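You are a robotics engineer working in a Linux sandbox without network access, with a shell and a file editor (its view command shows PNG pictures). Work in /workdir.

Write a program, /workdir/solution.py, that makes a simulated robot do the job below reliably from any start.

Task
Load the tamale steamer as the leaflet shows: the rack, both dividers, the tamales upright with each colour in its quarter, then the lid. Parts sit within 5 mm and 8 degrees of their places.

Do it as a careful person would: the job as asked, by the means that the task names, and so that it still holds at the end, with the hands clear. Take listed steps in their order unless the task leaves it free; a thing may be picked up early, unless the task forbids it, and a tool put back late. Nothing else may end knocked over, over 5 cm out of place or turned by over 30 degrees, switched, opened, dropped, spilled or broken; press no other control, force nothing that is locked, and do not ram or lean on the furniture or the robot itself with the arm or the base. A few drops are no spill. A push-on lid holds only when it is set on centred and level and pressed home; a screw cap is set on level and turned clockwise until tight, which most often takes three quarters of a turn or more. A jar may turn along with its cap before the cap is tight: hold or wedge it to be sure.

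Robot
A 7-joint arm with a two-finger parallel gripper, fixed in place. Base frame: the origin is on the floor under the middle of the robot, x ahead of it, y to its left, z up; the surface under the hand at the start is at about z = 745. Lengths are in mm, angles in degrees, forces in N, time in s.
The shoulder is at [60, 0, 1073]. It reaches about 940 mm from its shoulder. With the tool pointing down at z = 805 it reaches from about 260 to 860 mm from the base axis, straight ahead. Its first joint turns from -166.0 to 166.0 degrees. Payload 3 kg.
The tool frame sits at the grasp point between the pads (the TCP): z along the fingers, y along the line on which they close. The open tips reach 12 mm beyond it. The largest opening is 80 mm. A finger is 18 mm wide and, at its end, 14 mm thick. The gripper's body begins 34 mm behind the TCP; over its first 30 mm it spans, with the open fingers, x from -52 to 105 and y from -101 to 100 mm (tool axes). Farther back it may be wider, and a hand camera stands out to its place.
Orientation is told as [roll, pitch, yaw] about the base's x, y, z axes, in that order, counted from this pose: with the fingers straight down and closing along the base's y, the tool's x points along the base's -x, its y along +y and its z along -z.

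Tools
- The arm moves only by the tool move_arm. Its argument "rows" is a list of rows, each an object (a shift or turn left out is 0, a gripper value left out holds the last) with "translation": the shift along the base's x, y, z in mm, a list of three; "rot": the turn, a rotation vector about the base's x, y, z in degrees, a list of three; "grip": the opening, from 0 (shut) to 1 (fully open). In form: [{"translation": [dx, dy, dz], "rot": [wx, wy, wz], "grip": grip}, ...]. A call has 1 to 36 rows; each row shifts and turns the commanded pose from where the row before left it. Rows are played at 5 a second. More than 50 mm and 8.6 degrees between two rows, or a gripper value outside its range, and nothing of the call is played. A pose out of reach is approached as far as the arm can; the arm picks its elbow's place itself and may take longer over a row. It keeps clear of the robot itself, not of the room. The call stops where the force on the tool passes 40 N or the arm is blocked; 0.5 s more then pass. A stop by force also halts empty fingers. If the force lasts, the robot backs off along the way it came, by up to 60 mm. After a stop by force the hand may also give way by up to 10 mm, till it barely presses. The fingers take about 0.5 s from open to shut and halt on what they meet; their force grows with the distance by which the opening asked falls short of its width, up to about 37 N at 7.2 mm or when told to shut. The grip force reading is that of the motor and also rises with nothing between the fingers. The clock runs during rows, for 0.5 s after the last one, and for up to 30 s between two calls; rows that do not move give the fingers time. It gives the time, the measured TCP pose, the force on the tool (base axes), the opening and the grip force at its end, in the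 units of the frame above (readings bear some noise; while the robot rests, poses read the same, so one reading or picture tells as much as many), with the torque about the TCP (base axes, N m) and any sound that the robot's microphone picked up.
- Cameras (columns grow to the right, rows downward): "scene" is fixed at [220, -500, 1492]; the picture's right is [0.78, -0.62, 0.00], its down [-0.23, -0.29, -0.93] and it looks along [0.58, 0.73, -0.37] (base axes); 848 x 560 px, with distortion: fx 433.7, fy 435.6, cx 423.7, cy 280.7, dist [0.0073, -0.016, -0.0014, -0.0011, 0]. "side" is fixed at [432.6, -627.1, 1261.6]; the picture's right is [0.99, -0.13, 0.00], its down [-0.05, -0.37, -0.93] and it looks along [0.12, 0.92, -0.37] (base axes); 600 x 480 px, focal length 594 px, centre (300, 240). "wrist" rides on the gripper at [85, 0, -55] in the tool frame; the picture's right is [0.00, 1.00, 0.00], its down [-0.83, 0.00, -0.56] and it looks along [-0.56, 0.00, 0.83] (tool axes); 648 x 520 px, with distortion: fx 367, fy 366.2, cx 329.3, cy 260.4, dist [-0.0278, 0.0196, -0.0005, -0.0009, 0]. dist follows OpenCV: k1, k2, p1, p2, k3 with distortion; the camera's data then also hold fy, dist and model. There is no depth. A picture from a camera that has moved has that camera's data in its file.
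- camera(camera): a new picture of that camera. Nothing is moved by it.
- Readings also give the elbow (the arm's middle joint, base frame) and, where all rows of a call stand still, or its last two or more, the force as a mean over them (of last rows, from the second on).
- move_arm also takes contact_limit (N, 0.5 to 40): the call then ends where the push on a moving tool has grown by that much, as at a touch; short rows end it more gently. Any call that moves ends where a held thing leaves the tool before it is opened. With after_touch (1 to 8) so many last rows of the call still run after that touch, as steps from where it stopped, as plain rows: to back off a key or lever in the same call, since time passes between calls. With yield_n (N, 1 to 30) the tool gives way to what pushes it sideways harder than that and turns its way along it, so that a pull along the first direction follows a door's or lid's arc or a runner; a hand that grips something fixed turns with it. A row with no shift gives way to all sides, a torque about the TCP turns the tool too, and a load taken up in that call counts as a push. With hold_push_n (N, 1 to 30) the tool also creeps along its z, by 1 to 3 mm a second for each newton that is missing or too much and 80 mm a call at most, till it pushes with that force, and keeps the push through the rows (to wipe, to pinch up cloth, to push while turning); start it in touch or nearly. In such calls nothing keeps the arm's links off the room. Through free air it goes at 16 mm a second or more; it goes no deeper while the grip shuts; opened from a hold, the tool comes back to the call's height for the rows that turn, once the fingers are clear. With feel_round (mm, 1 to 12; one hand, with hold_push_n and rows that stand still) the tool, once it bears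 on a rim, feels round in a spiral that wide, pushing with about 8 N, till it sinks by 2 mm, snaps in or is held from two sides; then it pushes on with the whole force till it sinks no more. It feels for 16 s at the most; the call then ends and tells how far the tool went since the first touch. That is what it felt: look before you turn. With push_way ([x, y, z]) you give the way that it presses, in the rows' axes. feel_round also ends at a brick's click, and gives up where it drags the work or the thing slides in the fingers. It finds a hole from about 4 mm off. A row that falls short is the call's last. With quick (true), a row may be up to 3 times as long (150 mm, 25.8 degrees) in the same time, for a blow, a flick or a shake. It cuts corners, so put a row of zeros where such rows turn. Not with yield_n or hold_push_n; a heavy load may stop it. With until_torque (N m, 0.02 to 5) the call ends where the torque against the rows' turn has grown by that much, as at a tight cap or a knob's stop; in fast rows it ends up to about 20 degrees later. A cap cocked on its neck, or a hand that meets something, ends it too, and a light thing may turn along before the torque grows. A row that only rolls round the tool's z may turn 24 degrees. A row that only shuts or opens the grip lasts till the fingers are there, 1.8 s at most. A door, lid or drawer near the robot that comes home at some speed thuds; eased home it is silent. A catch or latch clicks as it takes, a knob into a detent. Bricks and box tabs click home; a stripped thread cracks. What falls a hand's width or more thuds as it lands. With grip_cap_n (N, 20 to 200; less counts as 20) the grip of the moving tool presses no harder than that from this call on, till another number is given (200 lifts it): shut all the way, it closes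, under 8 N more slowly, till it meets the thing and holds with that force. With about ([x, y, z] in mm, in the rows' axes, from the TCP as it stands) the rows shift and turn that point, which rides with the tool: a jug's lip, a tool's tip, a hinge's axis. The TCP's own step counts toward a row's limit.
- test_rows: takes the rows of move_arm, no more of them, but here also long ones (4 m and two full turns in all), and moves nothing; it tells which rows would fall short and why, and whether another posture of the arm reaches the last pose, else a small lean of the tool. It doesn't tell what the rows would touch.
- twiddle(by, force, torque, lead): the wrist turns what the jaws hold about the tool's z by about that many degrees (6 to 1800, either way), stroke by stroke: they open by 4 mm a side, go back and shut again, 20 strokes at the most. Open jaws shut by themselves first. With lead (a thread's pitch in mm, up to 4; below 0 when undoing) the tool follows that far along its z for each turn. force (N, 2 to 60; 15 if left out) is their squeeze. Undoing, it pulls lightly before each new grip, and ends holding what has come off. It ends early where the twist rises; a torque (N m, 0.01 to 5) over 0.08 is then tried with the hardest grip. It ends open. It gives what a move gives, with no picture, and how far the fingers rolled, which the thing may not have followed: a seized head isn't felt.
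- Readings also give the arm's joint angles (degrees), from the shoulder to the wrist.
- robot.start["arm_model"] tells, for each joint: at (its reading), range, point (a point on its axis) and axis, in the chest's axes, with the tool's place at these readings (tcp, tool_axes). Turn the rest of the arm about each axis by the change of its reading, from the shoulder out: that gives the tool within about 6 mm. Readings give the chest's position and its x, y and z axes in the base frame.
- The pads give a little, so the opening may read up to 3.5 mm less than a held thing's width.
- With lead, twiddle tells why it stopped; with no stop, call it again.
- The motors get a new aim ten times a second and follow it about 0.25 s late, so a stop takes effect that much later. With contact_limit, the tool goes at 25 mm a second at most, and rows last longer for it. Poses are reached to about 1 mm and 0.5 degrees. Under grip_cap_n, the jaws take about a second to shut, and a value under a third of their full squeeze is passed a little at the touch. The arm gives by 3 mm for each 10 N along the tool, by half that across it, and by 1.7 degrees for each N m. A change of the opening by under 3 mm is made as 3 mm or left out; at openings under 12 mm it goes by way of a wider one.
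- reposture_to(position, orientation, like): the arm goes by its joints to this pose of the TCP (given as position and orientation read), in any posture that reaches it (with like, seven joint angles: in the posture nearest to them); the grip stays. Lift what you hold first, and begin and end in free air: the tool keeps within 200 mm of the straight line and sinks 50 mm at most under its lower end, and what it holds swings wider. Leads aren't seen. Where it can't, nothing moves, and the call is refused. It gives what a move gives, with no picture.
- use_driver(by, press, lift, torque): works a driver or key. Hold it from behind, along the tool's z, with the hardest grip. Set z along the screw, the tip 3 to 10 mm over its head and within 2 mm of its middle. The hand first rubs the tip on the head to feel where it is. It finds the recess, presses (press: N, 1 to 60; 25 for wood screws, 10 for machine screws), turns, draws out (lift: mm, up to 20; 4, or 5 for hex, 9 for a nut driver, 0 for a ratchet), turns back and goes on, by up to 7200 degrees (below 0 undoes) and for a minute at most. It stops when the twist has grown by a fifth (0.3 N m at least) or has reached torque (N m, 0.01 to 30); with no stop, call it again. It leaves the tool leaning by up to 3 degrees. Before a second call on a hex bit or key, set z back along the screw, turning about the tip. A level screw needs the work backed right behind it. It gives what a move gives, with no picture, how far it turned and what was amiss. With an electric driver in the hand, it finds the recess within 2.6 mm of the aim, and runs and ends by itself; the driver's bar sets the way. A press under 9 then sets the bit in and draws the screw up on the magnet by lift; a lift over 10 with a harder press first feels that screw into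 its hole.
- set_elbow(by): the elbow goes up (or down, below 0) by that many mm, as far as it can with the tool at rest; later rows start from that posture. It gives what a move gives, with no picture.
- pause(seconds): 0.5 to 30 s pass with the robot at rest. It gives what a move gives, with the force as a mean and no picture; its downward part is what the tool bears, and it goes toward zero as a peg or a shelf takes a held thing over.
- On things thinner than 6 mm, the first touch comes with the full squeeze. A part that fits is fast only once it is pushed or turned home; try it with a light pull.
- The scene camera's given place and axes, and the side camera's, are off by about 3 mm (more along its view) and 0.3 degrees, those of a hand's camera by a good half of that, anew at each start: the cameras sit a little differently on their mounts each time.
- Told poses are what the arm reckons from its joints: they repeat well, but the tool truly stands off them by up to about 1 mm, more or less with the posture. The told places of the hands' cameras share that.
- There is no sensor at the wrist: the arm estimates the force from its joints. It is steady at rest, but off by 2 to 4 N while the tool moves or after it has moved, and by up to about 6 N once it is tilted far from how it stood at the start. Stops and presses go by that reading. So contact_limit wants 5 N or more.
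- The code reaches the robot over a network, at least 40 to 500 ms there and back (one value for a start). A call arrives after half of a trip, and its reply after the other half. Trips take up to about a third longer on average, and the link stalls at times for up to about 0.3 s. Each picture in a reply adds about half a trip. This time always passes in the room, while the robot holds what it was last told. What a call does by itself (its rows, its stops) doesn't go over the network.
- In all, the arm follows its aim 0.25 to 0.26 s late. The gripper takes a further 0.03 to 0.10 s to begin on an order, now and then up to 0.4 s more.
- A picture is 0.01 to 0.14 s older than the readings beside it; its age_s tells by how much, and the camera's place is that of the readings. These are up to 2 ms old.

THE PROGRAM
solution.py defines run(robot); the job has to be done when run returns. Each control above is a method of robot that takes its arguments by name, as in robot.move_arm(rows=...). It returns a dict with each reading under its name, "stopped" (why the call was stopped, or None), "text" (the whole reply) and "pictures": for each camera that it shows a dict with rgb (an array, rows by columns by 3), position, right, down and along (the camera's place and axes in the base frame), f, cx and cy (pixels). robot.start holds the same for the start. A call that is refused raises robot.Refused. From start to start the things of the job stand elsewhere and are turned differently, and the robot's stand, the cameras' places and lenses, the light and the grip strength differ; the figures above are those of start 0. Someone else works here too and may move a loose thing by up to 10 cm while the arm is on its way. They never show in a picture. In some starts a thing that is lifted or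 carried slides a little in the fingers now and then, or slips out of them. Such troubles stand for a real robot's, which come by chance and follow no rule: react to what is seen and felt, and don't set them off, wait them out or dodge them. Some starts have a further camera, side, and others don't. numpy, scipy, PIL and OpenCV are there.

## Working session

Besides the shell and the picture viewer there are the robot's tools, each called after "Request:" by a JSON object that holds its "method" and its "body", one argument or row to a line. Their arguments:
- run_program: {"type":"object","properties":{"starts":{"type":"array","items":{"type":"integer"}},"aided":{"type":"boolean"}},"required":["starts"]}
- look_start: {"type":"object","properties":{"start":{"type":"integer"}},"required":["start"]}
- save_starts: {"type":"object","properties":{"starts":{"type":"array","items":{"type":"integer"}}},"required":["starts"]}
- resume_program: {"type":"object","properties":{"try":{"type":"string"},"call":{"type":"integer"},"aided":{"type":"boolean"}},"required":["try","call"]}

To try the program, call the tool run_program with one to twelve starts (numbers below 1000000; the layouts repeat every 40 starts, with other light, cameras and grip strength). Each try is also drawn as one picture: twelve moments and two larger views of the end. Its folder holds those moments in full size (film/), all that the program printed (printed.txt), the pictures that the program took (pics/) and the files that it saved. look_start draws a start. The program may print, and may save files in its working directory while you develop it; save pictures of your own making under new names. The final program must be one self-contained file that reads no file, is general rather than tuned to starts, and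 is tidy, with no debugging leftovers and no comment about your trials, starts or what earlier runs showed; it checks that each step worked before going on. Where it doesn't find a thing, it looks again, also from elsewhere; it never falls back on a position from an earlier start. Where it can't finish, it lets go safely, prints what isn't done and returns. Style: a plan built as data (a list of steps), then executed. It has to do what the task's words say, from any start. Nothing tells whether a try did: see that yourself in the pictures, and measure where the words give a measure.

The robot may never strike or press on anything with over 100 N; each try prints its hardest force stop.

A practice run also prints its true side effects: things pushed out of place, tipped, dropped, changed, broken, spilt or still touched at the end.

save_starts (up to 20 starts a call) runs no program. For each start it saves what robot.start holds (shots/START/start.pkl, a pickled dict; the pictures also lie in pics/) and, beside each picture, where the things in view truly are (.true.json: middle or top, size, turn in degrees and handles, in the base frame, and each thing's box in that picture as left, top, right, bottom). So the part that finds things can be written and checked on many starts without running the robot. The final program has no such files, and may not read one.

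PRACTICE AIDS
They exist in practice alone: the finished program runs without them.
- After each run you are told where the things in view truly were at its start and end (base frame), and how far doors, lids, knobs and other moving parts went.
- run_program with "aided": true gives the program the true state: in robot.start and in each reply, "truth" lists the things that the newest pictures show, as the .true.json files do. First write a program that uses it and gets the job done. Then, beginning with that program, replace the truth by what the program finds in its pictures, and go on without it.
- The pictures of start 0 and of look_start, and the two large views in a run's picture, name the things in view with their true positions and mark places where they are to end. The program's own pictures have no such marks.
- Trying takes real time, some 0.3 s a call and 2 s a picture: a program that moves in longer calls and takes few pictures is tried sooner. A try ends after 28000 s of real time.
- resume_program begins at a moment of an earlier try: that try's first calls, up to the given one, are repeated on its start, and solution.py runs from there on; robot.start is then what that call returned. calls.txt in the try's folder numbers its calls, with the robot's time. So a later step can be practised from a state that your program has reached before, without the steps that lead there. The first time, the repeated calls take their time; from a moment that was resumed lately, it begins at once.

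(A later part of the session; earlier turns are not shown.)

```bash
cd /workdir; ls dev dev/src runs; cat dev/src/10_geometry.py dev/src/20_vision.py
```

```text
dev:
__pycache__
base.py
build.py
cal21.npy
cam.py
colours.pkl
colours.py
colplot.py
dbg.py
devlog.py
exp1.py
exp2.py
final.py
leafplane.npy
m1.png
m2.png
main.py
mont.py
mounts.pkl
page.png
place_stats.py
rec.py
src
summ.py
summ2.py
t1.py
t2.py
t3.py
test_find.py
tile.py
tune.py
wrapper.py

dev/src:
10_geometry.py
20_vision.py
30_parts.py
35_find.py
40_hand.py
45_things.py
50_arm.py
60_job.py

runs:
003_start3
004_start21
005_start21
006_start21
007_start21
008_start5
009_start21
010_start10
010_start20
010_start22
010_start3
011_start23
012_start21
013_start21
013_start5
013_start7
014_start0
014_start1
014_start21
014_start3
014_start4
014_start6
015_start0
015_start12
015_start13
015_start14
015_start21
015_start3
015_start4
015_start9
import itertools
from dataclasses import dataclass

import cv2
import numpy as np
from scipy.optimize import least_squares
from scipy.spatial import cKDTree
from scipy.spatial.transform import Rotation

# ---------------------------------------------------------------- geometry
# Lengths are in mm, angles in degrees. A part's own frame lies in the middle of its foot, z up.

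UP = np.array([0.0, 0.0, 1.0])


def unit(vector):
    return vector / (np.linalg.norm(vector, axis=-1, keepdims=True) + 1e-12)


def turn(vector):
    """Rotation matrix of a rotation vector."""
    return Rotation.from_rotvec(vector, degrees=True).as_matrix()


def turn_of(matrix):
    """Rotation vector of a rotation matrix."""
    return Rotation.from_matrix(matrix).as_rotvec(degrees=True)


def about_z(angle):
    return turn([0.0, 0.0, angle])


def direction(angle):
    return about_z(angle)[:, 0]


def heading(vector):
    return np.degrees(np.arctan2(vector[1], vector[0]))


def wrap(angle, period=360.0):
    return (angle + period / 2) % period - period / 2


def apart(a, b):
    """Level distance between points."""
    return np.linalg.norm((np.asarray(a) - b)[..., :2], axis=-1)


def swing(a, b):
    """The shortest rotation that takes the direction a to b."""
    axis = np.cross(a, b)
    return turn(unit(axis) * np.degrees(np.arctan2(np.linalg.norm(axis), a @ b)))


class Pose:
    """A place p and axes R; `a @ b` chains two poses and `a(points)` maps points."""

    def __init__(self, p=(0, 0, 0), R=np.eye(3)):
        self.p, self.R = np.array(p, float), np.array(R, float)

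    def __matmul__(self, other):
        return Pose(self(other.p), self.R @ other.R)

    def __call__(self, points):
        return np.asarray(points, float) @ self.R.T + self.p

    @property
    def inverse(self):
        return Pose(-self.p @ self.R, self.R.T)

    @property
    def axis(self):
        return self.R[:, 2]

    @property
    def yaw(self):
        return heading(swing(self.axis, UP) @ self.R[:, 0])

    @property
    def tilt(self):
        return np.degrees(np.arccos(np.clip(self.axis[2], -1, 1)))

    def shifted(self, shift):
        return Pose(self.p + shift, self.R)

    def nudged(self, change):
        """Shifted by the first three numbers and turned by the last three, in the outer axes."""
        return Pose(self.p + change[:3], turn(change[3:]) @ self.R)

    def change_to(self, other):
        return np.r_[other.p - self.p, turn_of(other.R @ self.R.T)]


# ---------------------------------------------------------------- pictures

# Regions in the plane of log(red / green) and log(blue / green).
HUES = {
    "green": ((-0.02, -0.58), (-0.02, -2.5), (-2.5, -2.5), (-2.5, -0.2), (-0.3, -0.2)),
    "red": ((0.48, -0.06), (0.72, 0.13), (2.5, 0.3), (2.5, -1.2), (0.66, -0.7), (0.45, -0.35)),
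    "pink": ((0.28, 0.06), (0.5, 0.02), (0.72, 0.14), (2.5, 0.4), (2.5, 1.5), (0.22, 1.5)),
    "yellow": ((0.02, -0.58), (0.27, -0.68), (0.58, -0.95), (1.0, -2.9), (0.02, -2.9)),
    "husk": ((-0.16, -0.17), (0.03, -0.07), (0.46, -0.52), (0.36, -0.7), (0.0, -0.53)),
    "blue": ((-0.55, 0.1), (-0.12, 0.1), (-0.12, 0.5), (-0.55, 0.5)),
    "grey": ((-0.12, -0.14), (0.14, -0.14), (0.14, 0.16), (-0.12, 0.16)),
}


def blurred(image, sigma):
    return cv2.GaussianBlur(image, (0, 0), sigma) if sigma else image


class View:
    """A picture, its camera, and the feature maps that shapes are matched against."""

    def __init__(self, picture, hidden=(), mount=Pose()):
        self.rgb = np.asarray(picture["rgb"], np.float32)
        left, _, right = np.linalg.svd(np.array([picture[k] for k in ("right", "down", "along")], float).T)
        self.told = Pose(picture["position"], left @ right)
        self.camera = self.told @ mount
        self.focal = np.array([picture["f"], picture.get("fy", picture["f"])], float)
        self.centre = np.array([picture["cx"], picture["cy"]], float)
        self.lens = np.array(picture.get("dist", np.zeros(5)), float)
        self.maps = {}
        self.open = np.ones(self.rgb.shape[:2], np.float32)
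        for corners in hidden:
            cv2.fillConvexPoly(self.open, cv2.convexHull(self.project(corners).astype(np.int32)), 0)
        self.open = cv2.erode(self.open, np.ones((7, 7)), borderValue=0)

    def project(self, points, camera=None):
        camera = camera or self.camera
        local = (points - camera.p) @ camera.R
        depth = np.maximum(local[..., 2], 1.0)
        x, y = (np.clip(local[..., i] / depth, -2, 2) for i in (0, 1))
        k1, k2, p1, p2, _ = self.lens
        r2 = np.minimum(x * x + y * y, 1.6)
        gain = 1 + r2 * (k1 + r2 * k2) + 2 * (p1 * y + p2 * x)
        return np.stack([x * gain + p2 * r2, y * gain + p1 * r2], -1) * self.focal + self.centre

    def on_level(self, pixels, height):
        """Where the rays through the pixels meet a level plane."""
        flat = ((np.reshape(pixels, (-1, 1, 2)) - self.centre) / self.focal).astype(float)
        flat = cv2.undistortPoints(flat, np.eye(3), self.lens)[:, 0]
        rays = np.c_[flat, np.ones(len(flat))] @ self.camera.R.T
        return self.camera.p + rays * (height - self.camera.p[2]) / np.minimum(rays[:, 2:], -1e-3)

    def map(self, name, blur=0):
        """A feature map; its last channel tells where the picture is free of the fingers."""
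        if (name, blur) not in self.maps:
            if blur:
                layers = blurred(self.map(name)[..., :-1], blur) * (np.hypot(1, blur) if name == "edges" else 1)
            else:
                layers = self._edges() if name == "edges" else self._dark() if name == "dark" else self._hue(name)
            self.maps[name, blur] = (np.dstack([layers, self.open]) * self.open[..., None]).astype(np.float32)
        return self.maps[name, blur]

    def sample(self, name, blur, pixels):
        pixels = pixels.astype(np.float32)
        return cv2.remap(self.map(name, blur), pixels[..., 0], pixels[..., 1], cv2.INTER_LINEAR)

    def _edges(self):
        """Crests of the colour gradient, each as a vector at twice the gradient's angle."""
        image = blurred(np.log(self.rgb + 20), 0.7)
        gx, gy = (cv2.Sobel(image, cv2.CV_32F, dx, 1 - dx, scale=1 / 8) for dx in (1, 0))
        doubled = np.dstack([(gx * gx - gy * gy).sum(2), (2 * gx * gy).sum(2)])
        strength = np.linalg.norm(doubled, axis=2) ** 0.5
        around = blurred(strength, 2.2)
        crest = 2.0 * np.maximum(strength - around, 0) / (around + 0.03)
        return unit(doubled) * np.minimum(crest, 1.5)[..., None]

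    def _dark(self):
        grey = blurred(self.rgb.mean(2), 0.7)
        return np.clip(3.0 - 4.0 * grey / np.median(grey), 0, 1)

    def _hue(self, name):
        region = np.zeros((600, 600), np.float32)
        cv2.fillPoly(region, [np.round(300 + 100 * np.array(HUES[name])).astype(np.int32)], 1)
        red, green, blue = cv2.split(100 * np.log(blurred(self.rgb, 0.6) + 4))
        return cv2.remap(blurred(region, 2.5), 300 + red - green, 300 + blue - green, cv2.INTER_LINEAR)

    def blobs(self, name, smallest, largest):
        """The middles of the patches of a hue."""
        _, _, stats, middles = cv2.connectedComponentsWithStats((self.map(name)[..., 0] > 0.5).astype(np.uint8))
        return middles[(stats[:, 4] >= smallest) & (stats[:, 4] <= largest)]


# ---------------------------------------------------------------- matching shapes to pictures
# A shape is a function of the eye's place in the part's frame. It lists what should be seen from
# there: Lines (edge points with their directions) and Patches (points on a feature map).

@dataclass
class Lines:
    points: np.ndarray
    along: np.ndarray
    weight: float = 1.0


@dataclass
class Patch:
    name: str
    points: np.ndarray
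    weight: float = 1.0


def circle(radius, height, count, middle=0.0, span=360.0):
    angles = np.radians(middle + span * ((np.arange(count) + 0.5) / count - 0.5))
    return np.c_[radius * np.cos(angles), radius * np.sin(angles), np.full(count, float(height))]


def arc(*arguments, **keywords):
    points = circle(*arguments, **keywords)
    return Lines(points, unit(np.cross(UP, points)))


def polyline(corners, step):
    corners = np.array(corners, float)
    points, along = [], []
    for a, b in zip(corners, corners[1:]):
        count = max(1, round(np.linalg.norm(b - a) / step))
        points += [a + (b - a) * (i + 0.5) / count for i in range(count)]
        along += [unit(b - a)] * count
    return Lines(np.array(points), np.array(along))


def flanks(profile, eye, step):
    """The two outlines of a turned body, given as (height, radius) pairs."""
    lines = []
    for side in (1, -1):
        corners = []
        for height, radius in profile:
            away = np.degrees(np.arccos(min(0.95, radius / (np.hypot(*eye[:2]) + 1e-6))))
            corners.append(radius * direction(heading(eye) + side * away) + height * UP)
        lines.append(polyline(corners, step))
    return lines


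def responses(view, features, places, axes, blur):
    """For each feature and pose: how well each of its points agrees (0 to 1), and if it is in sight."""
    lines = [f for f in features if isinstance(f, Lines)]
    if lines:
        lines = [Lines(np.concatenate([f.points for f in lines]), np.concatenate([f.along for f in lines]))]
    for feature in lines + [f for f in features if isinstance(f, Patch)]:
        points = feature.points @ axes.transpose(0, 2, 1) + places[:, None]
        pixels = view.project(points)
        if isinstance(feature, Lines):
            dx, dy = np.moveaxis(unit(view.project(points + feature.along @ axes.transpose(0, 2, 1)) - pixels), 2, 0)
            value = view.sample("edges", blur, pixels)
            yield feature, np.maximum(value[..., 0] * (dy * dy - dx * dx) - value[..., 1] * 2 * dx * dy, 0), value[..., 2]
        else:
            value = view.sample(feature.name, blur, pixels)
            yield feature, value[..., 0], value[..., 1]


def evidence(shape, views, guess, places, axes, blur):
    """How strongly the pictures speak for each of many poses near a guess."""
    total = np.zeros(len(places))
    for view in views:
        for feature, agrees, seen in responses(view, shape(guess.inverse(view.camera.p)), places, axes, blur):
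            total += feature.weight * (agrees - 0.2 * seen * (feature.weight > 0)).sum(1)
    return total


def agreement(shape, views, pose, kind=None):
    """The mean agreement of a shape's lines (or of its patches of one kind) at a pose."""
    found = expected = count = 0.0
    for view in views:
        features = [f for f in shape(pose.inverse(view.camera.p)) if getattr(f, "name", None) == kind and f.weight > 0]
        for _, agrees, seen in responses(view, features, pose.p[None], pose.R[None], 0.7):
            found, expected, count = found + agrees.sum(), expected + seen.sum(), count + seen.size
    return found / max(expected, 0.4 * count / len(views), 1.0)


def fit(shape, views, guess, spread, blurs=(4, 2, 0.7), frame=np.eye(3)):
    """Refines a pose, coarse to fine. spread: how far it may be off, as shifts and turns in `frame`."""
    random = np.random.default_rng(0)
    spread = np.array(spread, float)
    best, scatter = np.zeros(6), np.eye(6)

    def changes(trials):
        return (trials[:, :3] * spread[:3]) @ frame.T, (trials[:, 3:] * spread[3:]) @ frame.T

    for blur in blurs:
        current = guess.nudged(np.concatenate(changes(best[None]), 1)[0])
        for _ in range(6):
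            trials = best + random.standard_normal((160, 6)) @ np.linalg.cholesky(scatter).T
            trials[0] = best
            shifts, turns = changes(trials)
            score = evidence(shape, views, current, guess.p + shifts, turn(turns) @ guess.R, blur)
            elite = trials[np.argsort(0.25 * (trials ** 2) @ (spread > 0) - score)[:16]]
            scatter = 0.25 * scatter + 0.75 * (elite - best).T @ (elite - best) / len(elite) + 1e-6 * np.eye(6)
            best = elite[:8].mean(0)
        scatter = scatter * 4 + 0.003 * np.eye(6)
    return guess.nudged(np.concatenate(changes(best[None]), 1)[0])


def search(shape, views, guess, reach, step, yaws=(0,), blur=4, keep=1, spacing=30):
    """The best level poses on a grid round a guess; reach is along the guess's own x and y."""
    x, y = np.meshgrid(*(np.arange(-r, r + 1e-6, step) for r in reach))
    places = guess(np.c_[x.ravel(), y.ravel(), np.zeros(x.size)])
    scores = np.zeros((len(yaws), len(places)))
    for row, yaw in zip(scores, yaws):
        turned = Pose(guess.p, about_z(yaw) @ guess.R)
        for start in range(0, len(places), 4000):
            row[start:start + 4000] = evidence(shape, views, turned, places[start:start + 4000], turned.R[None], blur)
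    found = []
    for _ in range(keep):
        i, j = np.unravel_index(scores.argmax(), scores.shape)
        found.append(Pose(places[j], about_z(yaws[i]) @ guess.R))
        scores[:, apart(places, places[j]) < spacing] = -np.inf
    return found
```

```bash
cd /workdir; cat dev/src/30_parts.py dev/src/35_find.py dev/src/40_hand.py
```

```text
# ---------------------------------------------------------------- the parts

BOARD_HALF, BOARD_THICK = (430.0, 150.0), 9.0
POT_INSIDE, POT_OUTSIDE, POT_HEIGHT, POT_FLOOR = 89.0, 93.2, 135.0, 4.0
RACK_RADIUS, RACK_DECK, RACK_HEIGHT, POST_WIDTH = 84.5, 24.5, 72.0, 22.0
DIVIDER_HALF, DIVIDER_HEIGHT = 83.0, 90.0
TAMALE_HEIGHT = 100.0
TAMALE_PROFILE = ((0, 16.4), (8, 18.1), (22, 19.0), (62, 19.0), (78, 17.8), (98, 14.4))
LID_RADIUS, LID_HEIGHT, KNOB_RADIUS = 94.9, 47.0, 16.0
LEAFLET_HALF, LEAFLET_DEPTH, LEAFLET_HEIGHT = 210.0, 153.0, 265.0
HOLES = np.concatenate([circle(radius, RACK_DECK, count, 45 + 180 / count)
                        for radius, count in ((28.55, 12), (43.7, 20), (58.87, 28), (73.95, 36))])


def lattice(xs, ys, zs):
    return np.array(list(itertools.product(xs, ys, zs)), float)


def board_shape(eye):
    a, b = BOARD_HALF
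    inside = lattice(np.linspace(15 - a, a - 15, 24), np.linspace(15 - b, b - 15, 8), [0])
    around = polyline([(-a - 20, -b - 20, 0), (a + 20, -b - 20, 0), (a + 20, b + 20, 0),
                       (-a - 20, b + 20, 0), (-a - 20, -b - 20, 0)], 35).points
    return [Patch("blue", inside), Patch("blue", around, -1)]


def board_outline(eye):
    a, b = BOARD_HALF
    return board_shape(eye) + [polyline([(-a, -b, 0), (a, -b, 0), (a, b, 0), (-a, b, 0), (-a, -b, 0)], 15)]


def rim_shape(eye):
    return [arc(POT_OUTSIDE, POT_HEIGHT + 0.5, 72), arc(POT_INSIDE, POT_HEIGHT, 72)]


def pot_shape(eye):
    """The handles lie on the pot's y axis."""
    features = rim_shape(eye)
    for side, tube in itertools.product((1, -1), (3.8, -3.8)):
        features += [polyline([(x, side * (121 + tube), 112) for x in (-18, 18)], 5)]
        features += [polyline([(s * (29.5 + tube), side * 98, 112), (s * (27 + tube), side * 112, 112)], 3)
                     for s in (1, -1)]
    return features


def rack_shape(eye):
    return [arc(RACK_RADIUS, RACK_DECK, 72), Patch("grey", circle(78, RACK_DECK, 24)),
            Patch("grey", circle(45, RACK_DECK, 12)), Patch("grey", circle(95, RACK_DECK, 24), -0.5)]


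def divider_shape(eye):
    """The plate lies in its x-z plane."""
    a, top = DIVIDER_HALF, DIVIDER_HEIGHT
    return [polyline([(s * 10, y, top), (s * a, y, top)], 6) for s in (1, -1) for y in (1, -1)] + [
        polyline([(s * a, 0, 5), (s * a, 0, top)], 5) for s in (1, -1)]


def lid_shape(eye):
    return [arc(LID_RADIUS, 7, 60), arc(83.8, 7.5, 60), arc(KNOB_RADIUS, LID_HEIGHT - 4, 20),
            Patch("dark", circle(9, LID_HEIGHT, 10))]


def leaflet_shape(eye):
    """The page leans back from its lower edge, which is the x axis."""
    a, back = LEAFLET_HALF, np.array([0, LEAFLET_DEPTH, LEAFLET_HEIGHT])
    left, right = np.array([-a, 0, 0]), np.array([a, 0, 0])
    page = np.array([x * right + t * back for x in np.linspace(-0.95, 0.95, 10) for t in (0.04, 0.3, 0.6, 0.9)])
    return [polyline([left + back, left, right, right + back, left + back], 12), Patch("grey", page),
            Patch("grey", lattice(np.linspace(-a, a, 20), [-14], [0]), -1)]


def tamale_shape(colour):
    def shape(eye):
        facing, aside = heading(eye), np.hypot(*eye[:2])
        husk = np.concatenate([circle(np.interp(height, *zip(*TAMALE_PROFILE)), height, 4, facing, 90)
                               for height in (88, 76, 34, 14)])
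        if aside < 0.2 * eye[2]:
            features = [arc(19, 62, 24), Patch("husk", husk[:8], 0.5)]
        else:
            features = flanks(TAMALE_PROFILE, eye, 6) + [arc(16.4, 0, 8, facing, 140)]
            features += [arc(18.5, height, 10, facing, 130) for height in (45.6, 54)]
            features += [Patch(colour, circle(18.5, 49.8, 10, facing, 120)), Patch("husk", husk, 0.5), Patch(colour, husk, -1)]
        if eye[2] > TAMALE_HEIGHT + 0.15 * aside:
            return features + cap_shape(colour)(eye)
        return features + [arc(14.4, 98, 8, facing, 140)]
    return shape


def cap_shape(colour):
    def shape(eye):
        facing = heading(eye)
        return [arc(12, TAMALE_HEIGHT - 2.5, 12, facing, 180), arc(12, TAMALE_HEIGHT, 12, facing + 180, 180),
                Patch(colour, circle(9, TAMALE_HEIGHT, 12)), Patch(colour, circle(16, TAMALE_HEIGHT - 2, 12), -1)]
    return shape


# ---------------------------------------------------------------- finding the parts

def dark_spots(view, near, radius):
    """Pixels of the small round dark spots that could have this radius at that place."""
    sigma = max(1.0, 0.7 * radius * view.focal[0] / np.linalg.norm(near - view.camera.p))
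    grey = blurred(np.log(view.rgb.mean(2) + 20), sigma)
    xx, yy, xy = (cv2.Sobel(grey, cv2.CV_32F, a, b, scale=sigma ** 2 / 4) for a, b in ((2, 0), (0, 2), (1, 1)))
    depth = blurred((xx + yy) / 2 - np.hypot((xx - yy) / 2, xy), 0.4 * sigma)
    y, x = np.nonzero((depth == cv2.dilate(depth, np.ones((5, 5)))) & (depth > 0.012) & (view.open > 0))

    def offset(before, after):
        return 0.5 * (before - after) / (before + after - 2 * depth[y, x] - 1e-9)

    return np.c_[x + offset(depth[y, x - 1], depth[y, x + 1]), y + offset(depth[y - 1, x], depth[y + 1, x])]


def hole_pairs(view, rack, spots, tolerance):
    """The rack's holes that have a spot within `tolerance` mm, and these spots."""
    scale = view.focal[0] / np.linalg.norm(rack(HOLES) - view.camera.p, axis=1)
    distance, index = cKDTree(np.r_[spots, [[-1e4, -1e4]]]).query(view.project(rack(HOLES)))
    near = distance < tolerance * scale
    return HOLES[near], spots[index[near]]


def fit_rack(view, guess, reach=6.0):
    """The rack's pose from its holes, or None."""
    spots = dark_spots(view, guess(RACK_DECK * UP), 2.3)
    if len(spots) < 25:
        return None
    steps = np.arange(-reach, reach + 0.1, 2.0)
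    shifts, tree, starts = lattice(steps, steps, [0]), cKDTree(spots), []
    pixel = view.focal[0] / np.linalg.norm(guess.p - view.camera.p)
    for yaw in np.arange(-45, 45, 1.5):
        turned = guess @ Pose(R=about_z(yaw))
        distance = tree.query(view.project(turned(HOLES) + shifts[:, None]))[0]
        score = np.exp(-(distance / (2.5 * pixel)) ** 2).sum(1)
        starts.append((score.max(), turned.shifted(shifts[score.argmax()])))
    best, most = None, 35
    for _, rack in sorted(starts, key=lambda start: -start[0])[:6]:
        for tolerance in (4, 3, 2, 1.2):
            holes, pixels = hole_pairs(view, rack, spots, tolerance)
            if len(holes) > 10:
                rack = rack.nudged(least_squares(
                    lambda x: (view.project(rack.nudged(x)(holes)) - pixels).ravel(),
                    np.zeros(6), loss="soft_l1", f_scale=0.5, max_nfev=12).x)
        count = len(hole_pairs(view, rack, spots, 0.8)[0])
        if count > most:
            best, most = rack, count
    return best


def calibrate(views, racks):
    """How the hand camera sits on its mount, from views of the resting rack and its pose in each.

    Returns the camera's correction, and the largest disagreement left between the views in mm."""
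    corners = circle(60, RACK_DECK, 4)
    seen = [view.camera.inverse @ rack for view, rack in zip(views, racks)]

    def misfits(x):
        mount, common = Pose().nudged(x[:6]), racks[0].nudged(x[6:])(corners)
        return np.array([(view.told @ mount @ rack)(corners) - common for view, rack in zip(views, seen)])

    x = least_squares(lambda x: np.r_[misfits(x).ravel() / 0.6, x[:3] / 1.8, x[3:6] / 0.18], np.zeros(12)).x
    return Pose().nudged(x[:6]), np.abs(misfits(x)).max()


def find_board(views, height):
    """The board's pose, with its y axis pointing away from the robot, or None."""
    board = search(board_shape, views, Pose((400, 0, height)), (400, 640), 40, np.arange(0, 180, 10))[0]
    board = fit(board_shape, views, board, (30, 30, 0, 0, 0, 6), blurs=(4, 2))
    board = fit(board_outline, views, board, (8, 8, 0, 0, 0, 2))
    if agreement(board_shape, views, board, "blue") < 0.25:
        return None
    return board if board.R[:, 1] @ board.p > 0 else board @ Pose(R=about_z(180))


LEVEL = (4, 4, 0, 0, 0, 0)


def on_board(board, point):
    return bool(np.all(np.abs(board.inverse(point)[:2]) < BOARD_HALF))


def ground(board, point):
    """Height of the board or of the table under a point."""
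    return board.p[2] - (0 if on_board(board, point) else BOARD_THICK)


def best_fit(shape, views, guesses, spread, least, **keywords):
    """The best of the refined guesses, or None if even that agrees too little with the pictures."""
    poses = [fit(shape, views, guess, spread, **keywords) for guess in guesses]
    best = max(poses, key=lambda pose: evidence(shape, views, pose, pose.p[None], pose.R[None], 0.7)[0])
    return best if max(agreement(shape, [view], best) for view in views) > least else None


def find_pot(views, near, reach):
    """The pot's pose, turned as nearly like `near` as its two handles allow, or None."""
    guesses = [fit(rim_shape, views, guess, LEVEL, blurs=(2,))
               for guess in search(rim_shape, views, near, reach, 6, keep=2)]
    guesses = [search(pot_shape, views, guess, (0, 0), 1, np.arange(-90, 90, 1.5), blur=2)[0] for guess in guesses]
    return best_fit(pot_shape, views, guesses, (2.5, 2.5, 0, 0, 0, 1.5), 0.4, blurs=(2, 0.7))


def find_rack(views, near, reach):
    """The rack's pose, or None."""
    for guess in search(rack_shape, views, near.shifted(-3 * UP), reach, 8, keep=4, spacing=60):
        view = max(views, key=lambda view: agreement(rack_shape, [view], guess, "grey") - 1e-3 * apart(view.camera.p, guess.p))
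        rack = fit_rack(view, fit(rack_shape, [view], guess, (5, 5, 3, 0, 0, 0)))
        if rack:
            return rack
    return None


def find_lid(views, near, reach):
    guesses = search(lid_shape, views, near, reach, 8, keep=3, spacing=60)
    lid = best_fit(lid_shape, views, guesses, (4, 4, 3, 1.5, 1.5, 0), 0.55)
    return lid if lid and max(agreement(lid_shape, [view], lid, "dark") for view in views) > 0.5 else None


def find_leaflet(views, board):
    near = board @ Pose((0, 230, -BOARD_THICK))
    guess = search(leaflet_shape, views, near, (240, 100), 16, np.arange(-24, 25, 6))
    return best_fit(leaflet_shape, views, guess, (12, 12, 0, 0, 0, 4), 0.3)


def find_divider(views, near, reach):
    guesses = search(divider_shape, views, near, reach, 3, (-3, 0, 3), blur=2, keep=2, spacing=6)
    return best_fit(divider_shape, views, guesses, (2, 2, 0, 0, 0, 1.2), 0.35, blurs=(2, 0.7))


def lying(middle, yaw):
    """A tamale on its side, its cap towards yaw."""
    return Pose(middle - TAMALE_HEIGHT / 2 * direction(yaw), swing(UP, direction(yaw)))


def middle_of(tamale):
    return tamale(TAMALE_HEIGHT / 2 * UP)


def tamale_quality(view, colour, pose):
    """About 1 where a tamale shows well at this pose, and under 0.4 where none is."""
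    shape = tamale_shape(colour)
    return min(1.5 * agreement(shape, [view], pose), *(agreement(shape, [view], pose, k) for k in (colour, "husk")))


def find_tamales(view, colour, board, pot):
    """The poses of the tamales of one colour that stand or lie on the board or the table."""
    shape, standing, fallen, blobs = tamale_shape(colour), [], [], []
    for blob in view.blobs(colour, 14, 15000):
        local = board.inverse(view.on_level(blob, board.p[2] + 50)[0])
        in_pot = apart(view.on_level(blob, pot.p[2] + POT_HEIGHT)[0], pot.p) < POT_INSIDE
        if abs(local[0]) < 560 and -330 < local[1] < 420 and not in_pot:
            blobs.append(blob)
    for blob in blobs:
        height = ground(board, view.on_level(blob, board.p[2] + TAMALE_HEIGHT)[0])
        guess = Pose(view.on_level(blob, height + TAMALE_HEIGHT - 1)[0] - (TAMALE_HEIGHT - 1) * UP)
        if agreement(cap_shape(colour), [view], guess, colour) > 0.6 and tamale_quality(view, colour, guess) > 0.2:
            pose = fit(shape, [view], guess, (2, 2, 0, 0, 0, 0), blurs=(2, 0.7))
            if tamale_quality(view, colour, pose) > 0.4 and agreement(cap_shape(colour), [view], pose) > 0.3:
                standing.append(pose)
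    for blob in blobs:
        middle = view.on_level(blob, ground(board, view.on_level(blob, board.p[2] + 25)[0]) + 19)[0]
        scale = view.focal[0] / np.linalg.norm(middle - view.camera.p)
        if any(apart(view.project(pose(np.arange(0, 101, 10)[:, None] * UP)), blob).min() < 24 * scale for pose in standing):
            continue
        guesses = []
        for yaw in range(0, 360, 15):
            facing = unit(np.cross(direction(yaw), np.cross(view.camera.p - middle, direction(yaw))))
            guesses.append(lying(view.on_level(blob, middle[2] + 14 * facing[2])[0] - 14 * facing, yaw))
        guess = max(guesses, key=lambda g: evidence(shape, [view], g, g.p[None], g.R[None], 2)[0])
        if tamale_quality(view, colour, guess) > 0.25:
            ends = [guess, lying(middle_of(guess), heading(-guess.axis))]
            pose = best_fit(shape, [view], ends, (4, 4, 2, 1.5, 1.5, 4), 0.3, blurs=(2, 0.7))
            if pose and tamale_quality(view, colour, pose) > 0.65:
                fallen.append(pose)
    for pose in sorted(fallen, key=lambda pose: -tamale_quality(view, colour, pose)):
        if all(np.linalg.norm(middle_of(pose) - middle_of(other)) > 30 for other in standing):
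            standing.append(pose)
    return standing


# ---------------------------------------------------------------- the hand and the room it needs

DOWN = np.diag([-1.0, 1.0, -1.0])  # tool axes with the fingers straight down
FULL_OPENING = 80.0
LONGEST_REACH = 712.0  # from the shoulder to the wrist's middle
TWIST_RANGE = (-108.0, 198.0)


def box_skin(low, high, step):
    """Points on the faces of a box."""
    points = lattice(*(np.linspace(a, b, int(np.ceil(abs(b - a) / step)) + 1) for a, b in zip(low, high)))
    return points[np.any(np.isclose(points, low) | np.isclose(points, high), axis=1)]


PALM = np.concatenate([box_skin((-20, -101, -34), (20, 101, -44), 12), box_skin((-29, -101, -70), (29, 101, -100), 30),
                       box_skin((-53, -18, -44), (-30, 18, -81), 18), box_skin((75, -22, -48), (97, 22, -60), 12),
                       box_skin((30, -22, -68), (110, 22, -82), 20)])


def finger_skin(gap):
    """Points on the two fingers: a straight pad, then a shank that flares outward."""
    points = [(x, side * (gap / 2 + y), z) for side in (1, -1) for x in (-9, -3, 3, 9)
              for y, z in ((0, 12), (7, 12), (14.5, 12), (0, 0), (14.5, 3), (14.5, -6), (20, -14), (26, -22), (26, -34))]
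    return np.array(points, float)


def finger_outlines(gap):
    """Corner sets whose hulls cover the fingers in the hand camera's picture."""
    pad = lattice((-9.5, 9.5), (gap / 2 - 1, gap / 2 + 15), (-8, 12))
    shank = np.r_[pad[pad[:, 2] < 0], lattice((-11, 11), (gap / 2 + 6, gap / 2 + 27), (-21, -34))]
    return [corners * (1, side, 1) for corners in (pad, shank) for side in (1, -1)]


def tool_pose(place, yaw, lean=(0, 0, 0)):
    return Pose(place, turn(lean) @ about_z(yaw) @ DOWN)


def yaw_and_lean(tool):
    lean = swing(-UP, tool.axis)
    return heading((lean.T @ tool.R @ DOWN)[:, 0]), turn_of(lean)


@dataclass
class Solid:
    """An obstacle: a box between two corners, or a turned body with a (height, radius) profile."""
    pose: Pose
    low: tuple = None
    high: tuple = None
    profile: tuple = None
    hollow: bool = False  # the room outside the profile is solid, as round the inside of a pot

    def distance(self, points):
        local = (points - self.pose.p) @ self.pose.R
        if self.profile is None:
            beyond = np.maximum(self.low - local, local - self.high)
        else:
            heights, radii = zip(*self.profile)
            across = np.hypot(local[:, 0], local[:, 1]) - np.interp(local[:, 2], heights, radii)
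            beyond = np.c_[-across if self.hollow else across,
                           np.maximum(heights[0] - local[:, 2], local[:, 2] - heights[-1])]
        return np.linalg.norm(np.maximum(beyond, 0), axis=1) + np.minimum(beyond.max(1), 0)


def drum(pose, radius, height, hollow=False):
    return Solid(pose, profile=((0, radius), (height, radius)), hollow=hollow)


class Links:
    """A rough model of the arm, with the elbow up."""

    def __init__(self, shoulder):
        self.shoulder = np.array(shoulder, float)

    def wrist(self, tool):
        """The wrist's middle, and the direction from the tool's axis to it."""
        back = tool(-207 * UP)
        inward = unit(np.cross(np.cross(tool.axis, self.shoulder - back), tool.axis))
        return back + 88 * inward, inward

    def stretch(self, tool):
        return np.linalg.norm(self.wrist(tool)[0] - self.shoulder)

    def twist(self, tool):
        """How far the last joint stands from where the hand camera faces the robot."""
        inward = self.wrist(tool)[1] @ tool.R
        return wrap(heading(inward) - 45) + 45

    def azimuth(self, tool):
        return heading(tool(-207 * UP) - self.shoulder)

    def strain(self, tool):
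        """A cost that grows near the arm's limits and is infinite beyond them."""
        stretch, twist = self.stretch(tool), self.twist(tool)
        margin, inner = min(twist - TWIST_RANGE[0], TWIST_RANGE[1] - twist), apart(self.wrist(tool)[0], self.shoulder)
        if stretch > LONGEST_REACH or margin < 0 or inner < 140:
            return np.inf
        return max(0, stretch - 680) / 4 + max(0, 35 - margin) / 8 + max(0, 230 - inner) / 8

    def pulled_in(self, tool):
        """The pose, drawn towards the shoulder as far as it takes to be in reach."""
        for _ in range(3):
            excess = max(0.0, self.stretch(tool) - LONGEST_REACH)
            tool = tool.shifted(excess * unit((self.shoulder - tool.p) * (1, 1, 0)))
        return tool

    def balls(self, tool):
        """Middles and radii of balls that cover the wrist and the forearm."""
        wrist, inward = self.wrist(tool)
        sideways, home = np.cross(tool.axis, inward), self.shoulder - wrist
        length = np.linalg.norm(home)
        bend = np.arccos(np.clip((393 ** 2 + length ** 2 - 327 ** 2) / (2 * 393 * length), -1, 1))
        forearm = np.cos(bend) * unit(home) + np.sin(bend) * unit(np.cross(np.cross(home, UP), home))
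        middles = [tool(-125 * UP), tool(-170 * UP), tool(-230 * UP), wrist]
        middles += [wrist + side * 70 * sideways + along * forearm for side in (1, -1) for along in (0, 70)]
        middles += [wrist + along * forearm for along in (90, 170, 250)]
        return np.array(middles), np.array([50, 50, 55, 58] + [52] * 4 + [62] * 3, float)

    def clearances(self, tool, gap, solids, load=np.zeros((0, 3))):
        """The least distance to each solid from the arm, the hand and the points of its load."""
        middles, radii = self.balls(tool)
        points = np.r_[middles, tool(np.r_[PALM, finger_skin(gap), load])]
        radii = np.pad(radii, (0, len(points) - len(radii)))
        return np.array([(solid.distance(points) - radii).min() for solid in solids])

    def way(self, start, goal, stride, swing_per_row=8.0):
        """Poses one row apart on a straight line, easing in and out, with the wrist inside its range."""
        (yaw0, lean0), (yaw1, lean1) = yaw_and_lean(start), yaw_and_lean(goal)
        rough = self.twist(goal) - self.twist(start) + wrap(self.azimuth(goal) - self.azimuth(start))
        change = rough + wrap(yaw1 - yaw0 - rough)
        rows = max(np.linalg.norm(goal.p - start.p) / stride, (abs(change) + np.linalg.norm(lean1 - lean0)) / swing_per_row)
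        if rows < 0.001:
            return []
        count = int(np.ceil(1.5 * rows)) + 1
        shares = [t * t * (3 - 2 * t) for t in np.arange(1, count + 1) / count]
        return [self.pulled_in(tool_pose(start.p + t * (goal.p - start.p), yaw0 + t * change, lean0 + t * (lean1 - lean0)))
                for t in shares]
```

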